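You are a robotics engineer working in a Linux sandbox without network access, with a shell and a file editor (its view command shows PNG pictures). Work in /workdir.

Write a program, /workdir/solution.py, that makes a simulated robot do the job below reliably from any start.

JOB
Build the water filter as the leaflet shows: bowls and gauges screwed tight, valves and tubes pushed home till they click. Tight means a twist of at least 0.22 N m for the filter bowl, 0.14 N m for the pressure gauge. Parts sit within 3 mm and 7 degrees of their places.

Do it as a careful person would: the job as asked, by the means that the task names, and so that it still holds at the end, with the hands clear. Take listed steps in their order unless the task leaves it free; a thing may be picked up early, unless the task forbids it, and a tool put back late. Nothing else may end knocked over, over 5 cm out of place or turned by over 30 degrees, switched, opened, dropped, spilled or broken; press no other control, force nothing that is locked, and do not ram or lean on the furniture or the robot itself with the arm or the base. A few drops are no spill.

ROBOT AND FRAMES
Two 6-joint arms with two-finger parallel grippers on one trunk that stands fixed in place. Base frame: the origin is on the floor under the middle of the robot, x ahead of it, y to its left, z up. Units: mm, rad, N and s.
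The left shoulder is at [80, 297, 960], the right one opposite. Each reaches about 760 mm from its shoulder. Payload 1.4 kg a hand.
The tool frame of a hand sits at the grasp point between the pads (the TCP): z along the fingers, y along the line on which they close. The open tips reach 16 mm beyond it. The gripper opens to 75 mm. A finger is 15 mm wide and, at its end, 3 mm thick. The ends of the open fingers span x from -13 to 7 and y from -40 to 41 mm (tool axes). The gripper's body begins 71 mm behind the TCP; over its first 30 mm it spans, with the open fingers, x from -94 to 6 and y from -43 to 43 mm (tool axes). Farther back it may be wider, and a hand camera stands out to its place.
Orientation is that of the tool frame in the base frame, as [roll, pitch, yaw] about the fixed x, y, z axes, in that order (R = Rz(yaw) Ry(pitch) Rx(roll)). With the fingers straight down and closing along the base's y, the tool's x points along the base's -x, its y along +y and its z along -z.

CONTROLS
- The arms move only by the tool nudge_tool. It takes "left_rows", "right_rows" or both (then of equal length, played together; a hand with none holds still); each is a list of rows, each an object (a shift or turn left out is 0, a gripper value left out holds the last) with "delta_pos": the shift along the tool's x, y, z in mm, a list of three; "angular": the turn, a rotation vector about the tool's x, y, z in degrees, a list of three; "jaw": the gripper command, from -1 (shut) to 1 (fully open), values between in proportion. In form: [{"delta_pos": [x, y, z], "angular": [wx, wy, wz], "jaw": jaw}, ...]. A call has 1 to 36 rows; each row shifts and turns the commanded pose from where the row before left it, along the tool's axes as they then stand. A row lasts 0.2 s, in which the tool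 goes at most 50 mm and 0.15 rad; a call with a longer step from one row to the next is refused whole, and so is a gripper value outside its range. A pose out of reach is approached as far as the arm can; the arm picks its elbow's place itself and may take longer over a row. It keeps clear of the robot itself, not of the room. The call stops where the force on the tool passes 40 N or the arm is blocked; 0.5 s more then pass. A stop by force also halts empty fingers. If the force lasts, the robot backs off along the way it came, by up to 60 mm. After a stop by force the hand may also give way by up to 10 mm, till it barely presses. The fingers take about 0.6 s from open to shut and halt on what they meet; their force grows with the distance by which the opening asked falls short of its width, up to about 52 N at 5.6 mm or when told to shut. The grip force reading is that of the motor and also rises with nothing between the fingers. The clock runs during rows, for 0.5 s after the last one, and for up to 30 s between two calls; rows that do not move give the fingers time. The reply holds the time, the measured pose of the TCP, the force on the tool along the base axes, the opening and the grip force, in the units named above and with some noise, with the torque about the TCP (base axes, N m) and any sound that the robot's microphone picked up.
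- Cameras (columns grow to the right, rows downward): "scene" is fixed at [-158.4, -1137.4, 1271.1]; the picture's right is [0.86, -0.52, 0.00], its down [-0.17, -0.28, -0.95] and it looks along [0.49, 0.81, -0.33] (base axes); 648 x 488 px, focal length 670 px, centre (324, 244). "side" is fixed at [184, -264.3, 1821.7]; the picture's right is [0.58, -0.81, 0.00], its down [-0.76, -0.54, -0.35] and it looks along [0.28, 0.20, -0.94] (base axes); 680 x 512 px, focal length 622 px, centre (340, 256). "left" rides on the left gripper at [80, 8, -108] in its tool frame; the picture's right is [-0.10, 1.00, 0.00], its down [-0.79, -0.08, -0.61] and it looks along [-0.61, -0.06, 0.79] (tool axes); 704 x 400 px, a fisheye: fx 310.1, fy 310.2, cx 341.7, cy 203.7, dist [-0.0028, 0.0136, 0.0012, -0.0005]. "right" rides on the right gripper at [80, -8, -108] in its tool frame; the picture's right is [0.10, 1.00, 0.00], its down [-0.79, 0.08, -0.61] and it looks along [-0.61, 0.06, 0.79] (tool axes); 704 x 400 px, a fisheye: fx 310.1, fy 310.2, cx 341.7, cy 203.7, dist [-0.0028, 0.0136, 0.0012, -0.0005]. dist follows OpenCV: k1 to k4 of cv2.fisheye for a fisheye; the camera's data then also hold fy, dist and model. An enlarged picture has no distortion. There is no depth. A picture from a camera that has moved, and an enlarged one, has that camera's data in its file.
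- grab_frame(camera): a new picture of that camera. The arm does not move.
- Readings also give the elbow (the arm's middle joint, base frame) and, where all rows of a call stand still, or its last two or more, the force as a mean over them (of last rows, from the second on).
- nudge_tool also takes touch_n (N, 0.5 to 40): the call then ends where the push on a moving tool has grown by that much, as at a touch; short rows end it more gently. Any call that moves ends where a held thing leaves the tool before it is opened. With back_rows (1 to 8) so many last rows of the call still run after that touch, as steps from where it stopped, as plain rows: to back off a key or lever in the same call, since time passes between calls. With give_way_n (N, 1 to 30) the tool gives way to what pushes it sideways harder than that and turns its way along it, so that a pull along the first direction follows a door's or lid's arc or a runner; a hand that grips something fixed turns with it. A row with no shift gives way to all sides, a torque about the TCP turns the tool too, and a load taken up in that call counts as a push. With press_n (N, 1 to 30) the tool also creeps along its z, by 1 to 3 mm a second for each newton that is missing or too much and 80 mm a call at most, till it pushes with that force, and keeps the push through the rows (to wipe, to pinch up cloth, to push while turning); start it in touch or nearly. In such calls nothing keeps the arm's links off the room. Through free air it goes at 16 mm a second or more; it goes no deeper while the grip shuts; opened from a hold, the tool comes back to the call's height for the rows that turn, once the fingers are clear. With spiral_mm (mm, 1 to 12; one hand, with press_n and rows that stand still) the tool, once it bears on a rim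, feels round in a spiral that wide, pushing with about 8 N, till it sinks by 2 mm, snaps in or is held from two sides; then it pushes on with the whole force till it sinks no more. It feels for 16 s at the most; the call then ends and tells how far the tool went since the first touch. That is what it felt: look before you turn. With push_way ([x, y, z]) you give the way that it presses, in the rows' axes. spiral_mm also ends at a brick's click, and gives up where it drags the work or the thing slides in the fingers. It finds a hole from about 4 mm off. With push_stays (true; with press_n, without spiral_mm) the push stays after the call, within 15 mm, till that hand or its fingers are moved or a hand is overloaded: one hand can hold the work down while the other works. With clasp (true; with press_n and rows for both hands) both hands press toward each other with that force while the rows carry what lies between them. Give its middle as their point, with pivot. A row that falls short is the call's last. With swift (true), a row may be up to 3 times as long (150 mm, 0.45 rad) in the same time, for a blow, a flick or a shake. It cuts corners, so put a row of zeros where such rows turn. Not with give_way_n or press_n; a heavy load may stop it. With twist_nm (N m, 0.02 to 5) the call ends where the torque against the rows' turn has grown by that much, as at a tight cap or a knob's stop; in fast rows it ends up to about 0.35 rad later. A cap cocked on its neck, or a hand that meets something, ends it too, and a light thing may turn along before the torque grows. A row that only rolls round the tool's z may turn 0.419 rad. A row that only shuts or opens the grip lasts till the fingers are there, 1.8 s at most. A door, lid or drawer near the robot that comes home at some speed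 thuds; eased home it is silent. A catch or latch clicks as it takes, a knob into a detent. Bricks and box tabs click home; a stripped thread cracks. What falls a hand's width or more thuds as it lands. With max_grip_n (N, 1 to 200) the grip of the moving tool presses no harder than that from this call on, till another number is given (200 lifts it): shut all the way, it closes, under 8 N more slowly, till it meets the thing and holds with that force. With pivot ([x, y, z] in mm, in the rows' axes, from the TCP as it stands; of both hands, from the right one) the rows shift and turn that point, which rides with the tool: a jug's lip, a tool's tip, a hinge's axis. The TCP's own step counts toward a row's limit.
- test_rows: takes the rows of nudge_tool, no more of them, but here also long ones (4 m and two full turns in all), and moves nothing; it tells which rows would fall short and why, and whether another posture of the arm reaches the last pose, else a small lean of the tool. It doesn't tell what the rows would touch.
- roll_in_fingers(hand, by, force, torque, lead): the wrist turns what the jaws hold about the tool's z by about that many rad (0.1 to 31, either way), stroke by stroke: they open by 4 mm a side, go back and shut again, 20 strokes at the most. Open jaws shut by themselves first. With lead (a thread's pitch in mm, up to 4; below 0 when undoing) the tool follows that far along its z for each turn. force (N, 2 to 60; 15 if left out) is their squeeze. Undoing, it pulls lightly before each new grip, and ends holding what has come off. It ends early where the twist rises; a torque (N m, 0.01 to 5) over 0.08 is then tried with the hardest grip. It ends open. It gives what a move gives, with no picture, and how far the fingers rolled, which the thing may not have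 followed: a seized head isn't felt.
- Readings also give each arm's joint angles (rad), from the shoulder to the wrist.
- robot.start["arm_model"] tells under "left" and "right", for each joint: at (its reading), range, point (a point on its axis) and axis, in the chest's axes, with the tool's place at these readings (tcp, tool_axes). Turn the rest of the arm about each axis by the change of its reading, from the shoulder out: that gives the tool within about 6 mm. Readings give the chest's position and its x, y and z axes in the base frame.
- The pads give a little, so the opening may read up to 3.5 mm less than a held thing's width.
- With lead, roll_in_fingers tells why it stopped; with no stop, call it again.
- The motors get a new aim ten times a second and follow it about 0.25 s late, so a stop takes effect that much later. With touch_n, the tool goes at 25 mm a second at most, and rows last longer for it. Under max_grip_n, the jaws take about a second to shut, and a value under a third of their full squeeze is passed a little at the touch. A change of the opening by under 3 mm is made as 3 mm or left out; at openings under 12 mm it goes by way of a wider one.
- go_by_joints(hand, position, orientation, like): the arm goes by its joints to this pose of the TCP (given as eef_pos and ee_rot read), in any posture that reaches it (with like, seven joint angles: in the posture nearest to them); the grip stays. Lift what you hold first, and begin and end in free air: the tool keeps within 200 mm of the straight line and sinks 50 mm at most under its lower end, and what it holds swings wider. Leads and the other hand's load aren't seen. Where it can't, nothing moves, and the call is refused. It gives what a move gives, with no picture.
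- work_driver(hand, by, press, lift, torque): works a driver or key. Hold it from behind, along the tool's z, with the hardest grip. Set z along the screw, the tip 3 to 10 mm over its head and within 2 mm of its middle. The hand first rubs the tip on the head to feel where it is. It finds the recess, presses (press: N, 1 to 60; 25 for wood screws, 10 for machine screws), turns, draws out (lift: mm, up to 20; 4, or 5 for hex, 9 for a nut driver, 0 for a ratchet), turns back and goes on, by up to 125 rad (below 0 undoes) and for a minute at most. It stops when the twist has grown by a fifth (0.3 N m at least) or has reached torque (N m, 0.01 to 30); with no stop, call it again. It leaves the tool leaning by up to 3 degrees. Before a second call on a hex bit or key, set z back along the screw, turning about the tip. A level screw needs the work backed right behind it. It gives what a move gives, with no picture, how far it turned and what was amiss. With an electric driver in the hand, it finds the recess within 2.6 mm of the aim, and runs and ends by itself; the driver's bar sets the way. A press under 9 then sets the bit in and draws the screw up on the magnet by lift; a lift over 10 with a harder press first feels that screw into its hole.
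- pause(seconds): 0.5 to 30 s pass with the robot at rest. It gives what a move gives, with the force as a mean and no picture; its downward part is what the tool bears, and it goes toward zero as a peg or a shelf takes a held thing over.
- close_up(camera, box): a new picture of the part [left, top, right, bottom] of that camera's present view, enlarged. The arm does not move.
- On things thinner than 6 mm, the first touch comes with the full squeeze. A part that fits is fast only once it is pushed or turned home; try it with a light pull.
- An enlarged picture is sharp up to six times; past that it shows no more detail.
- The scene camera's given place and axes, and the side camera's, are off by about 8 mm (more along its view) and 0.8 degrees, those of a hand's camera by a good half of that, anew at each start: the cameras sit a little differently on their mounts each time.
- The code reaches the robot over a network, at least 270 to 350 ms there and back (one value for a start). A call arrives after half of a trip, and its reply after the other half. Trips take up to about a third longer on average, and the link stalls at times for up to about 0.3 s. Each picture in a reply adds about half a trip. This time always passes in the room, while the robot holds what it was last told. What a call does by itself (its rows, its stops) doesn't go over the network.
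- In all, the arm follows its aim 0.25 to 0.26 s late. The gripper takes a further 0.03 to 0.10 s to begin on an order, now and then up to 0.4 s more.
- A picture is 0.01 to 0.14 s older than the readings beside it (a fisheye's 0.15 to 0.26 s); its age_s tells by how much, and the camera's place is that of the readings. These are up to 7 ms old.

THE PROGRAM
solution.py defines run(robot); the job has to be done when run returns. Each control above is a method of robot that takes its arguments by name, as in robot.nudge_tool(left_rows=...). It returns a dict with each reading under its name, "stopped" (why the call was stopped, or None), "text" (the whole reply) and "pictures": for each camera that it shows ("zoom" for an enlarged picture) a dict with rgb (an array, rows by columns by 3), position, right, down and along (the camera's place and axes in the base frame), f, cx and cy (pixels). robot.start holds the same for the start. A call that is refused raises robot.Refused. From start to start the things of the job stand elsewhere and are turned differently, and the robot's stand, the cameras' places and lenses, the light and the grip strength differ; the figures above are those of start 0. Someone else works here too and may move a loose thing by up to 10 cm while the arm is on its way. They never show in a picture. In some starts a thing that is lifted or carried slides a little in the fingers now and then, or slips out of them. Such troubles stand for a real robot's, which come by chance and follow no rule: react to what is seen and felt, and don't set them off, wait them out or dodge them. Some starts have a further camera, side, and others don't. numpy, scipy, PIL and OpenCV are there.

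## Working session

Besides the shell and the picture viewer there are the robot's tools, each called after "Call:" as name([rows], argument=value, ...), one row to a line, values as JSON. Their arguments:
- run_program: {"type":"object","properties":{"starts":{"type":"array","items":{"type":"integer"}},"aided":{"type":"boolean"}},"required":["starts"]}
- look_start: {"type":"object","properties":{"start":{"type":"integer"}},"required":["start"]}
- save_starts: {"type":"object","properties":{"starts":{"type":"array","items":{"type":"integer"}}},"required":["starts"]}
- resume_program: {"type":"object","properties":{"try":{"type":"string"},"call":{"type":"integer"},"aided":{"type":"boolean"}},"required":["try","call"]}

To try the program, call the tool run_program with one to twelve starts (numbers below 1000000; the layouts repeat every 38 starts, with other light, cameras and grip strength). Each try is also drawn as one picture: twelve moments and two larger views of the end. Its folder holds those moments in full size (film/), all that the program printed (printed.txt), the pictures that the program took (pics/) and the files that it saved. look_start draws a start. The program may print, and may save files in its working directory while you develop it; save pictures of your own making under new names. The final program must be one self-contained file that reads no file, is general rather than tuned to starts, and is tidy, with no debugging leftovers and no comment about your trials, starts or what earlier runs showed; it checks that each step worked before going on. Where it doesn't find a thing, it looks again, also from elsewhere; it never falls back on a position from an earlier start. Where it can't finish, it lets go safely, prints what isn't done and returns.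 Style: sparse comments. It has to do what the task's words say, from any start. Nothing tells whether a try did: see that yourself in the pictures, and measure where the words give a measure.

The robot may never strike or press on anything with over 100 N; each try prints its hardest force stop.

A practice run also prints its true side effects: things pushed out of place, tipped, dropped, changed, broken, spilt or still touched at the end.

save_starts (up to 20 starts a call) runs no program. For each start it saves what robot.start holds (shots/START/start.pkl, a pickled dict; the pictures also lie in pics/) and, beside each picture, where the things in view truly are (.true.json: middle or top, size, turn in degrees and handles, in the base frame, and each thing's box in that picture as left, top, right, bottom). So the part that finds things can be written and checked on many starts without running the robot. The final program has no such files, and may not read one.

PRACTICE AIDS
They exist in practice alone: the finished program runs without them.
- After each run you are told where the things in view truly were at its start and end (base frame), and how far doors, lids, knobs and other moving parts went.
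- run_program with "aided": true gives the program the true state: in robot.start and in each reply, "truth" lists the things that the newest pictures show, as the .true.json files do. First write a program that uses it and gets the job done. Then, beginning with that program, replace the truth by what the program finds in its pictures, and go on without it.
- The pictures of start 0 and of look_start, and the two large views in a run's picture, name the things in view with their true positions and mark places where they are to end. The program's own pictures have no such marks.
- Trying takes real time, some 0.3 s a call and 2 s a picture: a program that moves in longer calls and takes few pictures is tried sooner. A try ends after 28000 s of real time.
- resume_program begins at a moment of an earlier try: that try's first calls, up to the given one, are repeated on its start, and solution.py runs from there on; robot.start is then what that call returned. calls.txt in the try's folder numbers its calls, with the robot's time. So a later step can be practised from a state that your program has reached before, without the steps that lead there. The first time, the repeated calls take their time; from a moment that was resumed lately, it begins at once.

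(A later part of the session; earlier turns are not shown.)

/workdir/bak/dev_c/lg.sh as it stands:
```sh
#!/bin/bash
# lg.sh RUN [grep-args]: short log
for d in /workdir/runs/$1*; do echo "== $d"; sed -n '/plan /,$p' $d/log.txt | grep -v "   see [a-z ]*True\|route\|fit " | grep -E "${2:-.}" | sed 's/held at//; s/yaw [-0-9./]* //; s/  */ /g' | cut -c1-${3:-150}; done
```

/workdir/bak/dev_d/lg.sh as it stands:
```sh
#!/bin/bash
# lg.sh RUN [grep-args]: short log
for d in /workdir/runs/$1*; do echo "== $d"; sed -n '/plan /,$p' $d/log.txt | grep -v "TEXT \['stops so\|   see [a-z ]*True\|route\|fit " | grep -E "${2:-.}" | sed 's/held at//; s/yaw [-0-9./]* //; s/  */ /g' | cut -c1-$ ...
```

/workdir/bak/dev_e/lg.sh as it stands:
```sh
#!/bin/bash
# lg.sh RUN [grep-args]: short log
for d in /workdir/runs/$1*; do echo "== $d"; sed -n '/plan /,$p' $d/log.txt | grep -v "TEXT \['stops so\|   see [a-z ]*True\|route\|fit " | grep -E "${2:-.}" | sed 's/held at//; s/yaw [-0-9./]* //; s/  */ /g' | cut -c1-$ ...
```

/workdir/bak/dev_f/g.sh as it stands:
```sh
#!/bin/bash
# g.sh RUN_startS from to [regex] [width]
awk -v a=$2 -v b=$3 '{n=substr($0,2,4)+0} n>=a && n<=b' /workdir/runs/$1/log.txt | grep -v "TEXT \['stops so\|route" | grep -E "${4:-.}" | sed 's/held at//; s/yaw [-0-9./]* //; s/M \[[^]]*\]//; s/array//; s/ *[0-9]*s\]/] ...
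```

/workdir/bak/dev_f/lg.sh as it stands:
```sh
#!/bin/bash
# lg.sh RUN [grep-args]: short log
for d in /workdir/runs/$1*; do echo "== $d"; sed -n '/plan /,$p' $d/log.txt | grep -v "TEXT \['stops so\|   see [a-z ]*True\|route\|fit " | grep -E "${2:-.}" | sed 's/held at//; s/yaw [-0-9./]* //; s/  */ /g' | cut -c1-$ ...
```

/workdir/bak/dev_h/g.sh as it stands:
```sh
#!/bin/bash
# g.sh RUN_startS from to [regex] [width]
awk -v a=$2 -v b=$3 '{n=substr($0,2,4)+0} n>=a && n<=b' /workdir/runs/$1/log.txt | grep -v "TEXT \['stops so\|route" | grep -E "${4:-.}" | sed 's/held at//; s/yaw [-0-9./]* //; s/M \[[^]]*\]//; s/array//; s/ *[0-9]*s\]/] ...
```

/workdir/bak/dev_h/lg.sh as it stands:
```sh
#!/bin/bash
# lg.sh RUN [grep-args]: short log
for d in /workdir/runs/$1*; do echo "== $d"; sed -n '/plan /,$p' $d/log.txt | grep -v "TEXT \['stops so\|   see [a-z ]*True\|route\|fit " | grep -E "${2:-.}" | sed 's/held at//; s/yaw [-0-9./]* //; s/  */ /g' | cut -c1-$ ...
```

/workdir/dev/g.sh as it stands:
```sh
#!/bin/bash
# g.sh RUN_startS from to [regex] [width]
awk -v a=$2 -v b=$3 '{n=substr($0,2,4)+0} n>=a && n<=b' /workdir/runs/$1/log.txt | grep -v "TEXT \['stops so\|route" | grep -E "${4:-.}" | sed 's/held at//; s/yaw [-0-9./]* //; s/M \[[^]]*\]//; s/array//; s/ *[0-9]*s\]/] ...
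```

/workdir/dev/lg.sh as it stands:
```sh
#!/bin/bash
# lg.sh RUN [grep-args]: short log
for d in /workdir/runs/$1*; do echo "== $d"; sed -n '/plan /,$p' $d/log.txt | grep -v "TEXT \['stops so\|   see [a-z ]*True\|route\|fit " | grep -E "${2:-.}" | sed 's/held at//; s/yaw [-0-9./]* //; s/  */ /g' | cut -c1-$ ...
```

Call:
run_program(starts=[50,51,52,53,54,55,56,57,58,59], aided=true)

```text
start 50: the program ran to its end; ended at 2913 s after 1239 calls; force stops 0; side effects: none; picture: runs/065_start50/film.png
truly, at the start (base frame, mm): bowl gasket middle [365.0, 73.0, 755.0], turned -90.0 degrees; sediment cartridge middle [615.0, 417.0, 782.0], turned -48.0 degrees; bowl gasket middle [365.0, -15.0, 755.0], turned -90.0 degrees; carbon cartridge middle [406.0, 223.0, 782.0], turned -49.0 degrees; bowl gasket middle [365.0, -103.0, 755.0], turned -90.0 degrees; polishing cartridge middle [611.0, 298.0, 782.0], turned 139.0 degrees; filter bowl middle [331.0, -362.0, 767.0], turned 107.0 degrees; filter bowl middle [387.0, -204.0, 767.0], turned -32.0 degrees; filter bowl middle [657.0, -384.0, 767.0], turned -7.0 degrees; pressure gauge middle [525.0, 248.0, 757.0], turned -2.0 degrees; inlet valve middle [325.0, 459.0, 751.0], turned 88.0 degrees; inlet tube middle [442.0, -380.0, 781.0], turned -90.0 degrees; pressure gauge middle [494.0, 315.0, 757.0], turned -106.0 degrees; outlet valve middle [416.0, -310.0, 751.0], turned -135.0 degrees; outlet tube middle [498.0, -380.0, 781.0], turned -90.0 degrees
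truly, at the end (base frame, mm): bowl gasket middle [523.0, 64.0, 773.0], turned -18.0 degrees; sediment cartridge middle [522.0, 65.0, 832.0], turned -48.0 degrees; bowl gasket middle [523.0, -15.0, 773.0], turned -137.0 degrees; carbon cartridge middle [523.0, -16.0, 832.0], turned -79.0 degrees; bowl gasket middle [523.0, -95.0, 773.0], turned 104.0 degrees; polishing cartridge middle [522.0, -95.0, 832.0], turned 124.0 degrees; filter bowl middle [523.0, -95.0, 839.0], turned 177.0 degrees; filter bowl middle [523.0, 65.0, 839.0], turned 149.0 degrees; filter bowl middle [523.0, -15.0, 839.0], turned -173.0 degrees; pressure gauge middle [544.0, 133.0, 787.0], turned -92.0 degrees; inlet valve middle [478.0, 133.0, 798.0], turned -91.0 degrees; inlet tube middle [482.0, 133.0, 842.0], turned -45.0 degrees; pressure gauge middle [544.0, -163.0, 787.0], turned -75.0 degrees; outlet valve middle [478.0, -163.0, 798.0], turned -90.0 degrees; outlet tube middle [482.0, -163.0, 842.0], turned -90.0 degrees
The water filter is built.

start 51: the program ran to its end; ended at 3145 s after 1362 calls; force stops 0; side effects: none; picture: runs/065_start51/film.png
truly, at the start (base frame, mm): bowl gasket middle [415.0, -77.0, 755.0], turned -90.0 degrees; sediment cartridge middle [744.0, 103.0, 782.0], turned 70.0 degrees; bowl gasket middle [415.0, -165.0, 755.0], turned -90.0 degrees; carbon cartridge middle [362.0, 240.0, 782.0], turned -11.0 degrees; bowl gasket middle [415.0, -253.0, 755.0], turned -90.0 degrees; polishing cartridge middle [344.0, -210.0, 782.0], turned -59.0 degrees; filter bowl middle [424.0, -626.0, 767.0], turned 114.0 degrees; filter bowl middle [742.0, -485.0, 767.0], turned 152.0 degrees; filter bowl middle [396.0, -406.0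, 767.0], turned 29.0 degrees; pressure gauge middle [590.0, 107.0, 757.0], turned 111.0 degrees; inlet valve middle [490.0, -27.0, 752.0], turned -18.0 degrees; inlet tube middle [492.0, -530.0, 781.0], turned -90.0 degrees; pressure gauge middle [433.0, 101.0, 757.0], turned 72.0 degrees; outlet valve middle [546.0, -437.0, 751.0], turned 130.0 degrees; outlet tube middle [548.0, -530.0, 781.0], turned -90.0 degrees
truly, at the end (base frame, mm): bowl gasket middle [573.0, -85.0, 773.0], turned -165.0 degrees; sediment cartridge middle [573.0, -85.0, 832.0], turned 93.0 degrees; bowl gasket middle [574.0, -165.0, 773.0], turned -169.0 degrees; carbon cartridge middle [574.0, -165.0, 832.0], turned -74.0 degrees; bowl gasket middle [573.0, -245.0, 773.0], turned 105.0 degrees; polishing cartridge middle [573.0, -245.0, 832.0], turned -59.0 degrees; filter bowl middle [573.0, -245.0, 839.0], turned -92.0 degrees; filter bowl middle [573.0, -165.0, 840.0], turned 159.0 degrees; filter bowl middle [573.0, -85.0, 840.0], turned -175.0 degrees; pressure gauge middle [594.0, -17.0, 787.0], turned 21.0 degrees; inlet valve middle [528.0, -17.0, 798.0], turned -91.0 degrees; inlet tube middle [532.0, -17.0, 842.0], turned -77.0 degrees; pressure gauge middle [594.0, -313.0, 787.0], turned 132.0 degrees; outlet valve middle [528.0, -313.0, 798.0], turned -90.0 degrees; outlet tube middle [532.0, -313.0, 842.0], turned -61.0 degrees
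Trying again: the outlet valve is not as it was.
The water filter is built.

start 52: the program ran to its end; ended at 3078 s after 1292 calls; force stops 1, the hardest at 40 N; side effects: none; picture: runs/065_start52/film.png
truly, at the start (base frame, mm): bowl gasket middle [365.0, 73.0, 755.0], turned -90.0 degrees; sediment cartridge middle [313.0, 473.0, 782.0], turned 153.0 degrees; bowl gasket middle [365.0, -15.0, 755.0], turned -90.0 degrees; carbon cartridge middle [417.0, 217.0, 782.0], turned 124.0 degrees; bowl gasket middle [365.0, -103.0, 755.0], turned -90.0 degrees; polishing cartridge middle [301.0, 361.0, 782.0], turned 94.0 degrees; filter bowl middle [396.0, -239.0, 767.0], turned -13.0 degrees; filter bowl middle [288.0, -244.0, 767.0], turned 104.0 degrees; filter bowl middle [487.0, -476.0, 767.0], turned 67.0 degrees; pressure gauge middle [574.0, 342.0, 757.0], turned 65.0 degrees; inlet valve middle [505.0, 237.0, 751.0], turned 43.0 degrees; inlet tube middle [442.0, -380.0, 781.0], turned -90.0 degrees; pressure gauge middle [342.0, 284.0, 757.0], turned -121.0 degrees; outlet valve middle [704.0, -327.0, 751.0], turned -30.0 degrees; outlet tube middle [498.0, -380.0, 781.0], turned -90.0 degrees
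truly, at the end (base frame, mm): bowl gasket middle [523.0, 65.0, 773.0], turned 72.0 degrees; sediment cartridge middle [523.0, 65.0, 832.0], turned 108.0 degrees; bowl gasket middle [523.0, -14.0, 773.0], turned -45.0 degrees; carbon cartridge middle [524.0, -15.0, 832.0], turned 79.0 degrees; bowl gasket middle [522.0, -95.0, 773.0], turned 177.0 degrees; polishing cartridge middle [523.0, -95.0, 832.0], turned -33.0 degrees; filter bowl middle [523.0, 65.0, 840.0], turned 163.0 degrees; filter bowl middle [523.0, -15.0, 840.0], turned 178.0 degrees; filter bowl middle [523.0, -95.0, 839.0], turned -93.0 degrees; pressure gauge middle [544.0, 133.0, 787.0], turned -41.0 degrees; inlet valve middle [478.0, 133.0, 798.0], turned -90.0 degrees; inlet tube middle [482.0, 133.0, 842.0], turned -45.0 degrees; pressure gauge middle [544.0, -163.0, 787.0], turned -106.0 degrees; outlet valve middle [478.0, -163.0, 798.0], turned -90.0 degrees; outlet tube middle [482.0, -163.0, 842.0], turned -75.0 degrees
The water filter is built.

start 53: the program ran to its end; ended at 3191 s after 1337 calls; force stops 1, the hardest at 40 N; side effects: none; picture: runs/065_start53/film.png
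truly, at the start (base frame, mm): bowl gasket middle [415.0, -27.0, 755.0], turned -90.0 degrees; sediment cartridge middle [612.0, 236.0, 782.0], turned -51.0 degrees; bowl gasket middle [415.0, -115.0, 755.0], turned -90.0 degrees; carbon cartridge middle [497.0, 208.0, 782.0], turned 123.0 degrees; bowl gasket middle [415.0, -203.0, 755.0], turned -90.0 degrees; polishing cartridge middle [467.0, 303.0, 782.0], turned -180.0 degrees; filter bowl middle [346.0, -335.0, 766.0], turned -164.0 degrees; filter bowl middle [499.0, -360.0, 767.0], turned -53.0 degrees; filter bowl middle [754.0, -505.0, 767.0], turned -62.0 degrees; pressure gauge middle [413.0, 147.0, 757.0], turned -5.0 degrees; inlet valve middle [488.0, 42.0, 753.0], turned 30.0 degrees; inlet tube middle [492.0, -480.0, 781.0], turned -90.0 degrees; pressure gauge middle [402.0, 294.0, 757.0], turned 162.0 degrees; outlet valve middle [383.0, -538.0, 751.0], turned 72.0 degrees; outlet tube middle [548.0, -480.0, 781.0], turned -90.0 degrees
truly, at the end (base frame, mm): bowl gasket middle [573.0, -35.0, 773.0], turned -152.0 degrees; sediment cartridge middle [574.0, -35.0, 832.0], turned -142.0 degrees; bowl gasket middle [573.0, -115.0, 773.0], turned -165.0 degrees; carbon cartridge middle [574.0, -115.0, 832.0], turned 108.0 degrees; bowl gasket middle [574.0, -195.0, 773.0], turned -155.0 degrees; polishing cartridge middle [573.0, -195.0, 832.0], turned 112.0 degrees; filter bowl middle [573.0, -115.0, 840.0], turned 169.0 degrees; filter bowl middle [573.0, -35.0, 839.0], turned 160.0 degrees; filter bowl middle [573.0, -195.0, 840.0], turned -180.0 degrees; pressure gauge middle [594.0, 33.0, 787.0], turned -95.0 degrees; inlet valve middle [528.0, 33.0, 798.0], turned -91.0 degrees;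 inlet tube middle [532.0, 33.0, 842.0], turned -74.0 degrees; pressure gauge middle [594.0, -263.0, 787.0], turned 154.0 degrees; outlet valve middle [528.0, -263.0, 798.0], turned -90.0 degrees; outlet tube middle [532.0, -263.0, 842.0], turned -91.0 degrees
The water filter is built.

start 54: the program ran to its end; ended at 3618 s after 1474 calls; force stops 0; side effects: none; picture: runs/065_start54/film.png
truly, at the start (base frame, mm): bowl gasket middle [465.0, 23.0, 755.0], turned -90.0 degrees; sediment cartridge middle [420.0, 276.0, 782.0], turned 48.0 degrees; bowl gasket middle [465.0, -65.0, 755.0], turned -90.0 degrees; carbon cartridge middle [578.0, 177.0, 782.0], turned -56.0 degrees; bowl gasket middle [465.0, -153.0, 755.0], turned -90.0 degrees; polishing cartridge middle [511.0, 125.0, 782.0], turned -78.0 degrees; filter bowl middle [458.0, -315.0, 767.0], turned 91.0 degrees; filter bowl middle [796.0, -370.0, 767.0], turned -174.0 degrees; filter bowl middle [588.0, -345.0, 767.0], turned -75.0 degrees; pressure gauge middle [526.0, 285.0, 757.0], turned 42.0 degrees; inlet valve middle [683.0, 262.0, 751.0], turned 161.0 degrees; inlet tube middle [542.0, -430.0, 781.0], turned -90.0 degrees; pressure gauge middle [550.0, 377.0, 757.0], turned 37.0 degrees; outlet valve middle [543.0, -545.0, 751.0], turned 111.0 degrees; outlet tube middle [598.0, -430.0, 781.0], turned -90.0 degrees
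truly, at the end (base frame, mm): bowl gasket middle [624.0, 15.0, 773.0], turned -17.0 degrees; sediment cartridge middle [623.0, 15.0, 832.0], turned -12.0 degrees; bowl gasket middle [622.0, -65.0, 773.0], turned -157.0 degrees; carbon cartridge middle [623.0, -66.0, 832.0], turned -41.0 degrees; bowl gasket middle [624.0, -145.0, 773.0], turned -176.0 degrees; polishing cartridge middle [623.0, -145.0, 832.0], turned -108.0 degrees; filter bowl middle [623.0, -65.0, 840.0], turned -168.0 degrees; filter bowl middle [623.0, -145.0, 839.0], turned 146.0 degrees; filter bowl middle [623.0, 15.0, 839.0], turned 110.0 degrees; pressure gauge middle [644.0, 83.0, 787.0], turned -19.0 degrees; inlet valve middle [578.0, 83.0, 798.0], turned -89.0 degrees; inlet tube middle [582.0, 83.0, 842.0], turned -75.0 degrees; pressure gauge middle [644.0, -213.0, 787.0], turned -144.0 degrees; outlet valve middle [578.0, -213.0, 798.0], turned -91.0 degrees; outlet tube middle [582.0, -213.0, 842.0], turned -76.0 degrees
Trying again: the inlet valve is not as it was.
The water filter is built.

start 55: the program ran to its end; ended at 3362 s after 1398 calls; force stops 0; side effects: none; picture: runs/065_start55/film.png
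truly, at the start (base frame, mm): bowl gasket middle [415.0, 173.0, 755.0], turned -90.0 degrees; sediment cartridge middle [350.0, 199.0, 782.0], turned -153.0 degrees; bowl gasket middle [415.0, 85.0, 755.0], turned -90.0 degrees; carbon cartridge middle [441.0, 407.0, 782.0], turned -7.0 degrees; bowl gasket middle [415.0, -3.0, 755.0], turned -90.0 degrees; polishing cartridge middle [451.0, 536.0, 782.0], turned 9.0 degrees; filter bowl middle [448.0, -179.0, 767.0], turned -115.0 degrees; filter bowl middle [690.0, -281.0, 767.0], turned -134.0 degrees; filter bowl middle [449.0, -373.0, 767.0], turned -104.0 degrees; pressure gauge middle [420.0, 253.0, 757.0], turned -96.0 degrees; inlet valve middle [391.0, 347.0, 751.0], turned 55.0 degrees; inlet tube middle [492.0, -280.0, 781.0], turned -90.0 degrees; pressure gauge middle [576.0, 345.0, 757.0], turned 32.0 degrees; outlet valve middle [678.0, -166.0, 751.0], turned 121.0 degrees; outlet tube middle [548.0, -280.0, 781.0], turned -90.0 degrees
truly, at the end (base frame, mm): bowl gasket middle [573.0, 165.0, 773.0], turned -37.0 degrees; sediment cartridge middle [572.0, 165.0, 832.0], turned 177.0 degrees; bowl gasket middle [573.0, 85.0, 773.0], turned -16.0 degrees; carbon cartridge middle [572.0, 85.0, 832.0], turned -44.0 degrees; bowl gasket middle [573.0, 5.0, 773.0], turned -31.0 degrees; polishing cartridge middle [573.0, 4.0, 832.0], turned -36.0 degrees; filter bowl middle [573.0, 165.0, 839.0], turned 163.0 degrees; filter bowl middle [573.0, 85.0, 839.0], turned 178.0 degrees; filter bowl middle [573.0, 5.0, 839.0], turned -172.0 degrees; pressure gauge middle [594.0, -63.0, 787.0], turned -96.0 degrees; inlet valve middle [528.0, 233.0, 798.0], turned -90.0 degrees; inlet tube middle [532.0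, 233.0, 842.0], turned -99.0 degrees; pressure gauge middle [594.0, 233.0, 787.0], turned 25.0 degrees; outlet valve middle [528.0, -63.0, 798.0], turned -90.0 degrees; outlet tube middle [532.0, -63.0, 842.0], turned -91.0 degrees
Trying again: the outlet valve is not as it was.
The water filter is built.

start 56: the program ran to its end; ended at 3491 s after 1419 calls; force stops 0; side effects: none; picture: runs/065_start56/film.png
truly, at the start (base frame, mm): bowl gasket middle [365.0, 23.0, 755.0], turned -90.0 degrees; sediment cartridge middle [404.0, 427.0, 782.0], turned 1.0 degrees; bowl gasket middle [365.0, -65.0, 755.0], turned -90.0 degrees; carbon cartridge middle [530.0, 311.0, 782.0], turned 99.0 degrees; bowl gasket middle [365.0, -153.0, 755.0], turned -90.0 degrees; polishing cartridge middle [563.0, 171.0, 782.0], turned -173.0 degrees; filter bowl middle [351.0, -403.0, 767.0], turned -174.0 degrees; filter bowl middle [414.0, -483.0, 767.0], turned 136.0 degrees; filter bowl middle [469.0, -324.0, 767.0], turned -180.0 degrees; pressure gauge middle [479.0, 165.0, 757.0], turned -174.0 degrees; inlet valve middle [645.0, 257.0, 751.0], turned 140.0 degrees; inlet tube middle [442.0, -430.0, 781.0], turned -90.0 degrees; pressure gauge middle [348.0, 217.0, 757.0], turned 133.0 degrees; outlet valve middle [315.0, -474.0, 751.0], turned -94.0 degrees; outlet tube middle [498.0, -430.0, 781.0], turned -90.0 degrees
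truly, at the end (base frame, mm): bowl gasket middle [524.0, 15.0, 773.0], turned -31.0 degrees; sediment cartridge middle [524.0, 15.0, 832.0], turned -44.0 degrees; bowl gasket middle [523.0, -64.0, 773.0], turned -150.0 degrees; carbon cartridge middle [522.0, -65.0, 832.0], turned 75.0 degrees; bowl gasket middle [523.0, -145.0, 773.0], turned 105.0 degrees; polishing cartridge middle [523.0, -145.0, 832.0], turned 173.0 degrees; filter bowl middle [523.0, -65.0, 839.0], turned -178.0 degrees; filter bowl middle [523.0, -145.0, 839.0], turned -70.0 degrees; filter bowl middle [523.0, 15.0, 839.0], turned 163.0 degrees; pressure gauge middle [544.0, 83.0, 787.0], turned 111.0 degrees; inlet valve middle [478.0, 83.0, 798.0], turned -90.0 degrees; inlet tube middle [482.0, 83.0, 842.0], turned -45.0 degrees; pressure gauge middle [544.0, -213.0, 787.0], turned 163.0 degrees; outlet valve middle [478.0, -213.0, 798.0], turned -90.0 degrees; outlet tube middle [482.0, -213.0, 842.0], turned -89.0 degrees
Trying again: the gauge is not as it was.
Trying again: the inlet valve is not as it was.
Trying again: the outlet valve slipped out of the fingers.
Trying again: the outlet valve is not as it was.
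Trying again: the outlet valve is not as it was.
The water filter is built.

start 57: the program ran to its end; ended at 3363 s after 1405 calls; force stops 0; side effects: none; picture: runs/065_start57/film.png
truly, at the start (base frame, mm): bowl gasket middle [365.0, 223.0, 755.0], turned -90.0 degrees; sediment cartridge middle [392.0, 293.0, 782.0], turned 51.0 degrees; bowl gasket middle [365.0, 135.0, 755.0], turned -90.0 degrees; carbon cartridge middle [545.0, 402.0, 782.0], turned 120.0 degrees; bowl gasket middle [365.0, 47.0, 755.0], turned -90.0 degrees; polishing cartridge middle [288.0, 213.0, 782.0], turned 110.0 degrees; filter bowl middle [390.0, -319.0, 767.0], turned -174.0 degrees; filter bowl middle [549.0, -189.0, 767.0], turned -90.0 degrees; filter bowl middle [646.0, -208.0, 767.0], turned -119.0 degrees; pressure gauge middle [438.0, 164.0, 757.0], turned -36.0 degrees; inlet valve middle [359.0, 589.0, 751.0], turned 154.0 degrees; inlet tube middle [442.0, -230.0, 781.0], turned -90.0 degrees; pressure gauge middle [346.0, 370.0, 757.0], turned 68.0 degrees; outlet valve middle [465.0, -122.0, 751.0], turned 77.0 degrees; outlet tube middle [498.0, -230.0, 781.0], turned -90.0 degrees; leaflet middle [704.0, 135.0, 873.0], turned -90.0 degrees
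truly, at the end (base frame, mm): bowl gasket middle [523.0, 215.0, 773.0], turned 87.0 degrees; sediment cartridge middle [523.0, 214.0, 832.0], turned 35.0 degrees; bowl gasket middle [524.0, 135.0, 773.0], turned 74.0 degrees; carbon cartridge middle [522.0, 135.0, 832.0], turned 119.0 degrees; bowl gasket middle [522.0, 55.0, 773.0], turned -31.0 degrees; polishing cartridge middle [522.0, 55.0, 832.0], turned 35.0 degrees; filter bowl middle [523.0, 55.0, 840.0], turned 43.0 degrees; filter bowl middle [523.0, 215.0, 840.0], turned -146.0 degrees; filter bowl middle [523.0, 135.0, 840.0], turned 178.0 degrees; pressure gauge middle [544.0, 283.0, 787.0], turned -111.0 degrees; inlet valve middle [478.0, 283.0, 798.0], turned -91.0 degrees; inlet tube middle [482.0, 283.0, 842.0], turned -20.0 degrees; pressure gauge middle [544.0, -13.0, 787.0], turned 173.0 degrees; outlet valve middle [478.0, -13.0, 798.0], turned -89.0 degrees; outlet tube middle [482.0, -13.0, 842.0], turned -91.0 degrees
Trying again: the gasket slipped out of the fingers.
Trying again: the place is out of reach.
The water filter is built.

start 58: the program ran to its end; ended at 2991 s after 1222 calls; force stops 0; side effects: none; picture: runs/065_start58/film.png
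truly, at the start (base frame, mm): bowl gasket middle [365.0, 73.0, 755.0], turned -90.0 degrees; sediment cartridge middle [690.0, 275.0, 782.0], turned -107.0 degrees; bowl gasket middle [365.0, -15.0, 755.0], turned -90.0 degrees; carbon cartridge middle [489.0, 223.0, 782.0], turned 91.0 degrees; bowl gasket middle [365.0, -103.0, 755.0], turned -90.0 degrees; polishing cartridge middle [481.0, 345.0, 782.0], turned 43.0 degrees; filter bowl middle [625.0, -312.0, 767.0], turned -169.0 degrees; filter bowl middle [436.0, -223.0, 767.0], turned 98.0 degrees; filter bowl middle [521.0, -490.0, 767.0], turned -177.0 degrees; pressure gauge middle [372.0, 445.0, 757.0], turned 44.0 degrees; inlet valve middle [639.0, 377.0, 751.0], turned -139.0 degrees; inlet tube middle [442.0, -380.0, 781.0], turned -90.0 degrees; pressure gauge middle [331.0, 205.0, 757.0], turned -98.0 degrees; outlet valve middle [315.0, -502.0, 751.0], turned -115.0 degrees; outlet tube middle [498.0, -380.0, 781.0], turned -90.0 degrees; leaflet middle [704.0, -15.0, 873.0], turned -90.0 degrees
truly, at the end (base frame, mm): bowl gasket middle [523.0, 65.0, 773.0], turned -1.0 degrees; sediment cartridge middle [523.0, 65.0, 832.0], turned -107.0 degrees; bowl gasket middle [523.0, -15.0, 773.0], turned -164.0 degrees; carbon cartridge middle [523.0, -15.0, 832.0], turned 60.0 degrees; bowl gasket middle [523.0, -95.0, 773.0], turned -177.0 degrees; polishing cartridge middle [523.0, -95.0, 832.0], turned 30.0 degrees; filter bowl middle [523.0, -15.0, 839.0], turned 58.0 degrees; filter bowl middle [523.0, 65.0, 839.0], turned 103.0 degrees; filter bowl middle [523.0, -95.0, 839.0], turned -76.0 degrees; pressure gauge middle [544.0, -163.0, 787.0], turned 89.0 degrees; inlet valve middle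 [478.0, 133.0, 798.0], turned -90.0 degrees; inlet tube middle [482.0, 133.0, 842.0], turned -59.0 degrees; pressure gauge middle [544.0, 133.0, 787.0], turned -53.0 degrees; outlet valve middle [478.0, -163.0, 798.0], turned -91.0 degrees; outlet tube middle [482.0, -163.0, 842.0], turned -89.0 degrees
Trying again: the gasket slipped out of the fingers.
Trying again: the outlet valve slipped out of the fingers.
Trying again: no way to take it there.
The water filter is built.

start 59: the program ran to its end; ended at 3237 s after 1320 calls; force stops 0; side effects: none; picture: runs/065_start59/film.png
truly, at the start (base frame, mm): bowl gasket middle [415.0, 73.0, 755.0], turned -90.0 degrees; sediment cartridge middle [533.0, 183.0, 782.0], turned -37.0 degrees; bowl gasket middle [415.0, -15.0, 755.0], turned -90.0 degrees; carbon cartridge middle [436.0, 445.0, 782.0], turned -26.0 degrees; bowl gasket middle [415.0, -103.0, 755.0], turned -90.0 degrees; polishing cartridge middle [693.0, 283.0, 782.0], turned -91.0 degrees; filter bowl middle [606.0, -441.0, 767.0], turned 155.0 degrees; filter bowl middle [440.0, -262.0, 767.0], turned 114.0 degrees; filter bowl middle [566.0, -277.0, 767.0], turned -128.0 degrees; pressure gauge middle [397.0, 370.0, 757.0], turned -134.0 degrees; inlet valve middle [387.0, 253.0, 751.0], turned 168.0 degrees; inlet tube middle [492.0, -380.0, 781.0], turned -90.0 degrees; pressure gauge middle [599.0, 285.0, 757.0], turned 34.0 degrees; outlet valve middle [748.0, -281.0, 751.0], turned 157.0 degrees; outlet tube middle [548.0, -380.0, 781.0], turned -90.0 degrees
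truly, at the end (base frame, mm): bowl gasket middle [573.0, 65.0, 773.0], turned -31.0 degrees; sediment cartridge middle [574.0, 65.0, 832.0], turned -38.0 degrees; bowl gasket middle [573.0, -15.0, 773.0], turned -151.0 degrees; carbon cartridge middle [573.0, -15.0, 832.0], turned -42.0 degrees; bowl gasket middle [574.0, -95.0, 773.0], turned -165.0 degrees; polishing cartridge middle [573.0, -95.0, 832.0], turned -122.0 degrees; filter bowl middle [573.0, -95.0, 840.0], turned -70.0 degrees; filter bowl middle [573.0, 65.0, 840.0], turned 167.0 degrees; filter bowl middle [573.0, -15.0, 840.0], turned 103.0 degrees; pressure gauge middle [594.0, -163.0, 787.0], turned -119.0 degrees; inlet valve middle [528.0, 133.0, 798.0], turned -91.0 degrees; inlet tube middle [532.0, 133.0, 842.0], turned -60.0 degrees; pressure gauge middle [594.0, 133.0, 787.0], turned -41.0 degrees; outlet valve middle [528.0, -163.0, 798.0], turned -90.0 degrees; outlet tube middle [532.0, -163.0, 842.0], turned -91.0 degrees
Trying again: the outlet valve is not as it was.
The water filter is built.
```

```bash
cd /workdir; bash dev/lg.sh 065 "TROUBLE|STOP|NUDGED|pinch|drag|thud|crack|check .* False" 210 | cut -c1-200
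```

```text
== /workdir/runs/065_start50
== /workdir/runs/065_start51
[1168 2209s] TROUBLE Trouble the outlet valve is not as it was
== /workdir/runs/065_start52
[ 267 587s] STOP nudge_tool stopped in row 4 (right hand): the force on the tool passed its limit at 40 N (the readings are from after the stop); the commanded pose is now the measured one
[ 375 815s] NUDGED filter bowl [-33. 9. 223.] by [-3. -7. 3.] tilt 6
[1167 2342s] pinch outlet valve right gap 68 tilt 51 incl 2 el 0.95 in part [ 17. -11. 25.] y [ 0.03 -0.03 -1. ] 12s
[1173 2356s] drag [[-74.0, -45.0, 4.0], [-74.0, -45.0, 3.0]]
[1178 2365s] NUDGED outlet valve [ 116. -358. 11.] by [-2. 0. 0.] tilt 89
== /workdir/runs/065_start53
[ 437 974s] NUDGED bowl gasket [ 8. 80. 33.] by [0. 0. 0.] tilt 0
[ 464 1030s] NUDGED filter bowl [-19. -11. 221.] by [ 24. 6. -16.] tilt 1
[ 474 1052s] STOP nudge_tool stopped in row 7 (right hand): the force on the tool passed its limit at 40 N (the readings are from after the stop); the commanded pose is now the measured one
== /workdir/runs/065_start54
[ 406 937s] NUDGED bowl gasket [ 8. 80. 33.] by [1. 0. 0.] tilt 0
[ 715 1574s] NUDGED bowl gasket [ 9. -80. 33.] by [0. 0. 0.] tilt 0
[1223 2485s] pinch inlet valve left gap 68 tilt 42 incl 0 el 1.18 in part [21. -2. 26.] y [ 0.03 0.01 -1. ] 19s
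[1227 2495s] TROUBLE Trouble the inlet valve is not as it was
[1231 2527s] pinch inlet valve left gap 68 tilt 52 incl 2 el 1.38 in part [ 0. -21. 23.] y [ 0.01 -0.04 1. ] 15s
[1240 2543s] drag [[-129.0, 83.0, 4.0], [-129.0, 83.0, 3.0]]
[1245 2555s] NUDGED inlet valve [-62. 408. 11.] by [-1. 3. 0.] tilt 90
== /workdir/runs/065_start55
[ 399 902s] NUDGED carbon cartridge [ 9. 0. 92.] by [-2. 0. 0.] tilt 0
[1246 2464s] pinch outlet valve right gap 50 tilt 36 incl -8 el 0.89 in part [ 7. -11. 45.] y [ 0.78 0.62 -0.08] 31s
[1249 2476s] TROUBLE Trouble the outlet valve is not as it was
[1254 2517s] pinch outlet valve right gap 50 tilt 44 incl 3 el 0.86 in part [ 3. -12. 32.] y [-0.84 -0.54 0.1 ] 24s
[1261 2534s] drag [[-119.0, 8.0, 4.0], [-119.0, 8.0, 3.0]]
[1262 2536s] NUDGED outlet valve [ 113. -251. 11.] by [0. 4. 0.] tilt 90
[1264 2538s] NUDGED outlet valve [ 113. -247. 11.] by [-1. 0. 2.] tilt 90
== /workdir/runs/065_start56
[ 424 927s] NUDGED carbon cartridge [ 9. 0. 92.] by [-2. 0. 0.] tilt 0
[ 662 1388s] TROUBLE Trouble the gauge is not as it was
[1086 2176s] TROUBLE Trouble the inlet valve is not as it was
[1090 2216s] pinch inlet valve left gap 50 tilt 40 incl -6 el 0.83 in part [ 4. -12. 38.] y [-0.91 -0.41 0.11] 26s
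[1102 2239s] drag [[-128.0, 20.0, 4.0], [-128.0, 20.0, 4.0]]
[1186 2437s] pinch outlet valve right gap 50 tilt 11 incl -7 el 2.17 in part [ 8. -11. 4.] y [0.81 0.59 0.02] 13s
[1192 2450s] drag [[88.0, -78.0, 4.0], [88.0, -78.0, 1.0]]
[1193 2452s] NUDGED outlet valve [-200. -409. 11.] by [-1. -1. 0.] tilt 90
[1197 2461s] NUDGED outlet valve [-112. -487. 17.] by [-1. 0. -3.] tilt 90
[1199 2463s] NUDGED outlet valve [-113. -487. 14.] by [ 1. -2. -3.] tilt 90
[1217 2507s] STOP nudge_tool stopped in row 6 (right hand): the held thing left the tool; the commanded pose is now the measured one
[1217 2507s] TROUBLE Trouble the outlet valve slipped out of the fingers
[1218 2507s] NUDGED outlet valve [ -61. -248. 16.] by [6. 4. 1.] tilt 90
[1226 2531s] TROUBLE Trouble the outlet valve is not as it was
[1259 2622s] TROUBLE Trouble the outlet valve is not as it was
== /workdir/runs/065_start57
[ 74 151s] STOP nudge_tool stopped in row 6 (left hand): the held thing left the tool; the commanded pose is now the measured one
[ 74 151s] TROUBLE Trouble the gasket slipped out of the fingers
[ 152 333s] TROUBLE Trouble the place is out of reach
[ 553 1168s] NUDGED polishing cartridge [ 9. -80. 92.] by [-2. 0. 0.] tilt 0
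[1368 2713s] STOP nudge_tool stopped in row 14 (left hand): the arm was blocked; the commanded pose is now the measured one
[1369 2716s] STOP nudge_tool stopped in row 12 (left hand): the arm was blocked; the commanded pose is now the measured one
== /workdir/runs/065_start58
[ 125 273s] STOP nudge_tool stopped in row 21 (right hand): the held thing left the tool; the commanded pose is now the measured one
[ 125 273s] TROUBLE Trouble the gasket slipped out of the fingers
[ 134 289s] check gasket False [ -1.2 0.2 10.2 14. -20.6 0. ] TRUE [ 6. -81. 45.] tilt 26 want [ 8.5 -80. 33. ]
[1083 2190s] STOP nudge_tool stopped in row 12 (right hand): the held thing left the tool; the commanded pose is now the measured one
[1083 2190s] TROUBLE Trouble the outlet valve slipped out of the fingers
[1091 2255s] TROUBLE Trouble no way to take it there
[1095 2287s] pinch outlet valve right gap 50 tilt 13 incl -4 el 2.12 in part [ 6. -13. 6.] y [ 0.83 0.56 -0.02] 18s
[1101 2300s] drag [[81.0, -45.0, 4.0], [81.0, -45.0, 2.0]]
[1106 2307s] NUDGED outlet valve [ -69. -475. 16.] by [ 0. -2. -1.] tilt 90
== /workdir/runs/065_start59
[1149 2364s] pinch outlet valve right gap 50 tilt 53 incl -11 el 0.71 in part [ -2. -14. 2.] y [-0.89 -0.29 0.36] 15s
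[1156 2380s] drag [[-75.0, -109.0, 4.0], [-75.0, -109.0, 3.0]]
[1157 2381s] NUDGED outlet valve [ 183. -266. 11.] by [2. 5. 1.] tilt 90
[1159 2384s] NUDGED outlet valve [ 185. -261. 12.] by [-2. 0. 0.] tilt 90
[1161 2390s] NUDGED outlet valve [ 113. -366. 12.] by [-1. -3. 0.] tilt 90
[1163 2392s] NUDGED outlet valve [ 112. -369. 12.] by [-3. 1. -1.] tilt 90
[1171 2412s] TROUBLE Trouble the outlet valve is not as it was
[1175 2433s] pinch outlet valve right gap 50 tilt 51 incl -4 el 0.93 in part [ 5. -10. -4.] y [-0.9 -0.43 -0.04] 10s
[1181 2447s] drag [[-122.0, -78.0, 4.0], [-122.0, -78.0, 3.0]]
```

```bash
cd /workdir; cat dev/tr.sh; echo 52; bash dev/g.sh 065_start52 250 275 . 170; bash dev/tr.sh 065_start52 262 270; echo 53;  bash dev/g.sh 065_start53 455 484 . 170;  bash dev/tr.sh 065_start53 468 477
```

```text
#!/bin/bash
awk -v a=$2 -v b=$3 '$1>=a && $1<=b' /workdir/runs/$1/trace.txt | sed 's/  */ /g; s/\[ /[/g; s/ q \[.*//; s/M \[[^]]*\]//' | cut -c1-210
52
[ 253] grip F [-2.8 -0.8 3.6] gap 32.6 grip 54.3
[ 255] see_held 0.6585365853658537 [-181.4 -209.9 56.1] lean [ 55.8 -12.5] err [ 0.4 0.2 -0.1] tilt 92.9/92
[ 255] see_held 0.6506024096385542 [-181.4 -210. 56.3] lean [ 55.8 -12.5] err [ 0.5 0.2 -0.1] tilt 93.0/92
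[ 259] see_held 0.6071428571428571 [ 6.5 79.6 146.8] lean [ 0.8 -0. ] err [3.4 0.6 0.2] tilt 0.8/1
[ 259] see_held 0.6428571428571429 [ 6.5 79.5 146.9] lean [0.9 0.1] err [3.5 0.7 0.3] tilt 0.9/1
[ 261] see_held 0.6463414634146342 [ 8.3 79. 143.4] lean [0.1 0.3] err [ 3.3 0.3 -0.1] tilt 0.3/2
[ 263] see_held 0.6341463414634146 [ 8.9 79.6 55.8] lean [0.1 0.3] err [ 4. -0. -0.7] tilt 0.3/2
[ 264] peck [ 2.2 0.4 2.8 -0.2 -0.2 -0.4] el 1.73 F [-2.8 -2. 3.1] gap 32.6 grip 53.7
[ 266] see_held 0.5853658536585366 [11.3 82. 46.8] lean [-0.1 0.4] err [ 3.2 0.4 -1.7] tilt 0.4/2
[ 266] entered bowl 9 calls
[ 267] STOP nudge_tool stopped in row 4 (right hand): the force on the tool passed its limit at 40 N (the readings are from after the stop)
[ 267] lower to 7.7 got [2. 2.7 8.7] F [ 3.2 1.2 -0.5] gap 32.6 grip 54.1
[ 270] wrench left z [ 0.45 0.21 -0.87] span 105 0.4s
262 r follow<line<settle 12 at [-0.7 80.4 180. ] moved [0.9 0.8 -87.4 -0.2 0.2 0. ] short [-1.1 0.3 0.7 1. -0.5 -0.1] F [-3. -3.5 1.7]  gap 32.6 grip 54.5 room 25.0
264 r hop<enter<fit_threaded 10 at [0.4 81. 169.7] moved [1.4 0.9 -10. -0. -0.2 -0.5] short [-0.9 -1.2 -1.8 0.8 -0.1 0.2] F [-2.8 -2. 3.1]  gap 32.6 grip 53.7 room 25.0
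265 r relax<enter<fit_threaded 2 at [1.4 83. 171. ] moved [1. 1.9 1.3 0. -0.3 -0.2] short [-1. -1.9 -1.3 -0. 0.3 0.2] F [-4.3 -5.5 2.3]  gap 32.6 grip 54.3 room 25.0
267 r follow<line<lower 4 at [0.2 82.7 168.9] moved [-1.2 -0.2 -2.1 0.4 -0.2 0.5] short [-2.3 -1.6 0.4 -0.1 -0.1 -0.7] F [3.2 1.2 -0.5]  gap 32.6 grip 54.1 room 25.0
268 r relax<let_go<fit_threaded 2 at [0.3 82.9 168.9] moved [0. 0.2 -0. -0. 0. 0.1] short [-0.2 0. -0. 0. -0. -0.1] F [3.2 -0.2 -0.5]  gap 32.6 grip 53.7 room 25.0
269 r relax<let_go<fit_threaded 2 at [0.1 82.4 168.7] moved [-0.1 -0.6 -0.2 0. 0. -0.3] short [0.9 -0.5 0.1 -0. -0. 0.2] F [-1.3 -0.5 0.9]  gap 47.4 grip 0.1 room 25.0
270 r follow<line<let_go 8 at [-48.1 82.4 163.2] moved [-48.3 0. -5.4 -0.1 0.4 0. ] short [0.4 -1.7 5.5 0. -0.7 -0.5] F [3.3 3.7 -3.3]  gap 47.4 grip 0.1 room 25.0
53
[ 455] see bowl True (([-220. , -221.4, 26.5]), 'err [-0. -1.2 0.5] tilt 90.7/90')
[ 456] see bowl True (([-219.9, -221.4, 26.6]), 'err [-0. -1.2 0.5] tilt 90.8/90')
[ 460] grip F [-0.2 1.3 2.8] gap 51.7 grip 50.7
[ 462] see_held 0.722972972972973 [-280.3 -233.7 58. ] lean [56.1 11.7] err [ 0.9 -0.8 1.4] tilt 91.5/90
[ 462] see_held 0.7094594594594594 [-280.3 -233.8 58.2] lean [56.1 11.7] err [ 0.9 -0.9 1.5] tilt 91.5/90
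[ 464] NUDGED filter bowl [-19. -11. 221.] by [ 24. 6. -16.] tilt 1
[ 466] see_held 0.6521739130434783 [ 8. -2.1 145.5] lean [1.1 0.3] err [ 2.2 0.3 -2. ] tilt 1.1/1
[ 466] see_held 0.6690647482014388 [ 8.7 -2.2 145.6] lean [0.8 0.4] err [ 2.7 0.2 -1.9] tilt 0.9/1
[ 468] see_held 0.7247706422018348 [ 10. 1.2 146.2] lean [-0.6 -0.4] err [2.4 0.8 0.7] tilt 0.7/2
[ 470] see_held 0.6972477064220184 [ 8.5 0.9 143.5] lean [-0. -0.1] err [2.4 0.8 1. ] tilt 0.1/1
[ 472] see_held 0.7339449541284404 [ 8.1 1.8 55.9] lean [-0. -0.2] err [ 1. 0.6 -0.6] tilt 0.2/2
[ 473] see_held 0.7431192660550459 [ 7.9 1.8 56. ] lean [-0. -0.2] err [ 0.8 0.6 -0.5] tilt 0.2/2
[ 474] STOP nudge_tool stopped in row 7 (right hand): the force on the tool passed its limit at 40 N (the readings are from after the stop)
[ 474] peck [-1.6 1.6 2.9 -0.1 0.5 0.2] el 2.11 F [ 0.6 1.3 -0.9] gap 50.3 grip 44.9
[ 476] see_held 0.6403508771929824 [ 6.6 0.7 44.9] lean [ 0.9 -0. ] err [-0.4 0.6 0.4] tilt 0.9/0
[ 476] entered bowl 12 calls
[ 477] lower to 7.7 got [-1.6 0.4 8.5] F [-8.4 -2.5 0.9] gap 50.3 grip 45.2
[ 480] wrench right z [ 0.26 0.72 -0.64] span 105 0.2s
469 r hop<settle<align 9 at [-3.9 0.8 210.4] moved [-0.1 0.4 -8. 0.1 -0. 0. ] short [0.6 -1.2 -0.4 0.1 -0.3 -0.3] F [-0.3 0. 3.2]  gap 51.0 grip 48.1 room 25.0
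471 r follow<line<settle 12 at [-2.4 0.8 122.2] moved [1.3 -0.1 -88.4 0. 0.1 0.1] short [-1.5 -0.8 0.4 -0.1 -0.2 0.1] F [-1.2 -0.9 2.4]  gap 51.0 grip 47.4 room 7.1
474 r hop<enter<fit_threaded 10 at [-4.6 1.6 112.7] moved [-0.4 0.4 -9.7 -0.3 0.5 0.3] short [-0.6 -1.1 -4.3 0.1 -0.6 -0.2] F [0.6 1.3 -0.9]  gap 50.3 grip 44.9 room 5.9
475 r relax<enter<fit_threaded 2 at [-4.6 1.6 112.7] moved [0. 0. 0. 0. 0. 0.] short [0. 0. 0. 0. 0. 0.] F [1.2 0.9 -0.7]  gap 50.3 grip 44.5 room 5.9
477 r follow<line<lower 3 at [-4.1 0.4 111.9] moved [0.5 -0.3 -0.4 -0. 0.2 0. ] short [1.8 1.5 -0.6 -0.1 -0.3 0.5] F [-8.4 -2.5 0.9]  gap 50.3 grip 45.2 room 7.1
```

```bash
cd /workdir; bash dev/g.sh 065_start57 1345 1375 . 170; bash dev/tr.sh 065_start57 1364 1373; bash dev/g.sh 065_start57 135 165 . 170
```

```text
[1346] see inlet tube True (([ -72.5, -366.4, 41.5]), 'err [ 0.5 -1.4 0.5] tilt 0.5/0')
[1347] see inlet tube True (([ -72.6, -366.1, 41.4]), 'err [ 0.4 -1.1 0.4] tilt 0.5/0')
[1352] grip F [-6.4 8. 3.5] gap 11.5 grip 55.2
[1354] see_held 0.8518518518518519 [ -74.4 -365.2 27.8] lean [ 1.1 -0.2] err [ 0.3 -1.3 2.3] tilt 1.1/1
[1354] see_held 0.8488372093023255 [ -74.1 -366.9 27.6] lean [0.4 4.5] err [ 0.1 -0. 1.9] tilt 4.5/1
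[1357] see_held 0.9 [-33.1 144.7 111.5] lean [-0.5 -0.3] err [ 1.6 -0.5 -2. ] tilt 0.6/1
[1359] see_held 0.9 [-29.1 146.6 92.4] lean [-0.7 0.2] err [ 2.4 -0.3 -0.1] tilt 0.8/0
[1360] peck [ 1.4 0.4 0.5 -0.5 -0.3 -0.4] el 2.35 F [ 0. -1.9 2.1] gap 11.5 grip 53.9
[1362] see_held 0.85 [-31.4 148.4 74.1] lean [-0.2 0.7] err [ 1.4 -0.2 0.6] tilt 0.7/0
[1362] entered inlet tube 6 calls
[1363] lower to 1.0 got [1.8 0.5 2.1] F [-1. -0.6 3. ] gap 11.5 grip 53.7
[1364] push 6 z 65.8 F [ 0.1 0.3 -2.2] gap 11.5 grip 53.7
[1365] push 12 z 65.5 F [-1.8 0.6 -0.4] gap 11.5 grip 54.3
[1366] push 17 z 65.5 F [-0.1 -0.5 -0.8] gap 11.5 grip 54.7
[1367] push 22 z 66.4 F [-2.5 -1.6 -2.5] gap 11.5 grip 53.9
[1368] STOP nudge_tool stopped in row 14 (left hand): the arm was blocked
[1368] push 27 z 63.3 F [-1.5 0.4 9.7] gap 11.5 grip 54.0
[1369] STOP nudge_tool stopped in row 12 (left hand): the arm was blocked
[1369] TEXT ['heard: snap'] {'heard': 'snap', 'stops so far': 2}
[1369] push 32 z 61.5 F [-8.7 0.3 16.8] gap 11.5 grip 54.2
[1373] check inlet tube True [0. 0. 0. 0. 0. 0.] TRUE [-33. 148. 102.] tilt 0 want [-32.7 148. 101.5]
[1373] plan outlet tube at [ -17. -365. 41.] c3.5 right h48 t30 0 seat 1.0s
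1364 l push<fit_plug<place 12 at [-34.1 148.4 116.6] moved [-0.2 -0.4 -0.3 0.1 0.1 -0.3] short [0.2 0.6 0.3 -0.1 -0.1 0.4] F [0.1 0.3 -2.2]  gap 11.5 grip 53.7 room 19.3
1365 l push<fit_plug<place 16 at [-34.1 147.8 116.4] moved [-0. -0.6 -0.2 -0. 0.1 -0.5] short [-0. -0.4 0.2 0. -0.1 0.4] F [-1.8 0.6 -0.4]  gap 11.5 grip 54.3 room 19.1
1366 l push<fit_plug<place 18 at [-34.1 148.9 116.4] moved [0. 1.1 -0. -0.1 -0. -0.2] short [-0. -1.1 0. 0.1 0. 0.2] F [-0.1 -0.5 -0.8]  gap 11.5 grip 54.7 room 19.0
1367 l push<fit_plug<place 22 at [-33.5 149.2 117.2] moved [0.5 0.2 0.9 -0.2 0.2 -0.4] short [-0.6 -0.2 -1. 0.2 -0.1 0.4] F [-2.5 -1.6 -2.5]  gap 11.5 grip 53.9 room 19.8
1368 l push<fit_plug<place 26 at [-35. 148. 114.1] moved [-1.5 -1.2 -3.1 -0.2 0.2 -0.6] short [1.6 1.2 3.2 0.2 -0.2 0.6] F [-1.5 0.4 9.7]  gap 11.5 grip 54.0 room 16.7
1369 l push<fit_plug<place 28 at [-35.6 148.6 112.3] moved [-0.5 0.6 -1.8 0.1 -0.1 0.1] short [0.5 -0.7 1.8 -0.1 0.1 -0.1] F [-8.7 0.3 16.8]  gap 11.5 grip 54.2 room 14.9
1370 l relax<let_go<fit_plug 2 at [-35. 148.6 112.6] moved [0.5 -0. 0.3 -0. -0.2 0. ] short [-0.5 0. -0.3 0. 0.2 -0. ] F [-7.9 0.1 15.4]  gap 11.5 grip 53.7 room 15.2
1371 l relax<let_go<fit_plug 2 at [-44.2 149.3 101.8] moved [-9.2 0.7 -10.8 0.1 2.6 0. ] short [9.2 -0.7 10.8 -0.1 -2.6 0. ] F [-2. -0.6 0.7]  gap 25.6 grip 0.1 room 4.1
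1372 l follow<line<let_go 8 at [-79.6 151.3 132.4] moved [-35.4 1.9 30.6 0.2 0.8 -0.1] short [-2.3 -0.2 0.4 -0.1 -0.2 -0.4] F [5.3 -1.7 -2. ]  gap 25.6 grip 0.0 room 25.0
[ 135] see gasket True (([-150.3, -90.1, 15.2]), 'err [-0.3 -2.1 0.2] tilt 0.6/0')
[ 136] see gasket True (([-150.3, -90. , 15.2]), 'err [-0.3 -2. 0.2] tilt 0.7/0')
[ 140] grip F [-1.3 1.3 1.9] gap 32.0 grip 5.6
[ 146] grip F [-5.5 2.6 1. ] gap 55.1 grip 24.6
[ 147] see_held 0.972972972972973 [ 10.7 -79. 56.9] lean [-0.4 -0.1] err [ 0.6 -0. -1.1] tilt 0.4/1
[ 148] peck [-2.4 2.4 3.6 0.4 0.5 -0.3] el 0.99 F [-0.6 0.6 8.2] gap 55.1 grip 24.4
[ 150] see_held 0.992 [ 6.9 -79.2 43.9] lean [-9.6 6. ] err [ 0.4 0.1 -1.1] tilt 11.4/11
[ 152] see_held 0.9738562091503268 [ 3.5 -77.7 51.3] lean [-8.5 5.6] err [ 1. -0.4 -0.7] tilt 10.2/10
[ 152] TROUBLE Trouble the place is out of reach
[ 160] check gasket True [0. 0. 0. 0. 0. 0.] TRUE [ 7. -80. 33.] tilt 0 want [ 8.5 -80. 33. ]
[ 161] check gasket True [0. 0. 0. 0. 0. 0.] TRUE [ 7. -80. 33.] tilt 0 want [ 8.5 -80. 33. ]
[ 161] plan sediment cartridge at [-124. 156. 45.] c2.5 left h68 t10 0 seat 1.1s
[ 164] see polishing cartridge False 
[ 164] see gauge True (([-170.1, 236.3, 15. ]), 'err [-1.1 1.3 -0.5] tilt 0.4/0')
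[ 164] see gauge True (([-77.3, 29.4, 14.6]), 'err [-0.2 0.4 -0.9] tilt 0.4/0')
[ 164] see sediment cartridge True (([-123.4, 158.8, 45.2]), 'err [-0.4 0.8 3.2] tilt 0.4/0')
[ 164] plan sediment cartridge at [-123. 159. 45.] c2.5 left h68 t10 0 seat 0.9s
```

```bash
cd /workdir; grep -h -o "passed its limit at [0-9]* N" runs/0[4-6]*/log.txt | sort | uniq -c; grep -c "arm was blocked" runs/0[56]*/log.txt | grep -v ":0"; for d in runs/0[56]*; do grep -B1 -A1 "passed its limit" $d/log.txt 2>/dev/null| grep -E "peck|lower|push|twist" | cut -c1-110 | sed "s|^|$(basename $d) |"; done | tail -30
```

```text
      1 passed its limit at 110 N
      1 passed its limit at 241 N
     37 passed its limit at 40 N
      1 passed its limit at 41 N
      9 passed its limit at 42 N
      9 passed its limit at 43 N
      7 passed its limit at 44 N
      3 passed its limit at 45 N
      5 passed its limit at 48 N
      2 passed its limit at 49 N
      2 passed its limit at 50 N
      1 passed its limit at 52 N
      1 passed its limit at 53 N
      1 passed its limit at 72 N
runs/055_start77/log.txt:1
runs/055_start78/log.txt:1
runs/059_start115/log.txt:3
runs/059_start123/log.txt:2
runs/063_start19/log.txt:2
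runs/065_start57/log.txt:2
065_start52 [ 267   587s]    lower to 7.7 got [2.  2.7 8.7] F [ 3.2  1.2 -0.5] M [ 0.04  0.16 -0.08] gap 32.6 grip 54.1
065_start53 [ 474  1052s]    peck [-1.6  1.6  2.9 -0.1  0.5  0.2] el 2.11 F [ 0.6  1.3 -0.9] M [-0.01  0.11 -0.06] gap 50.
```

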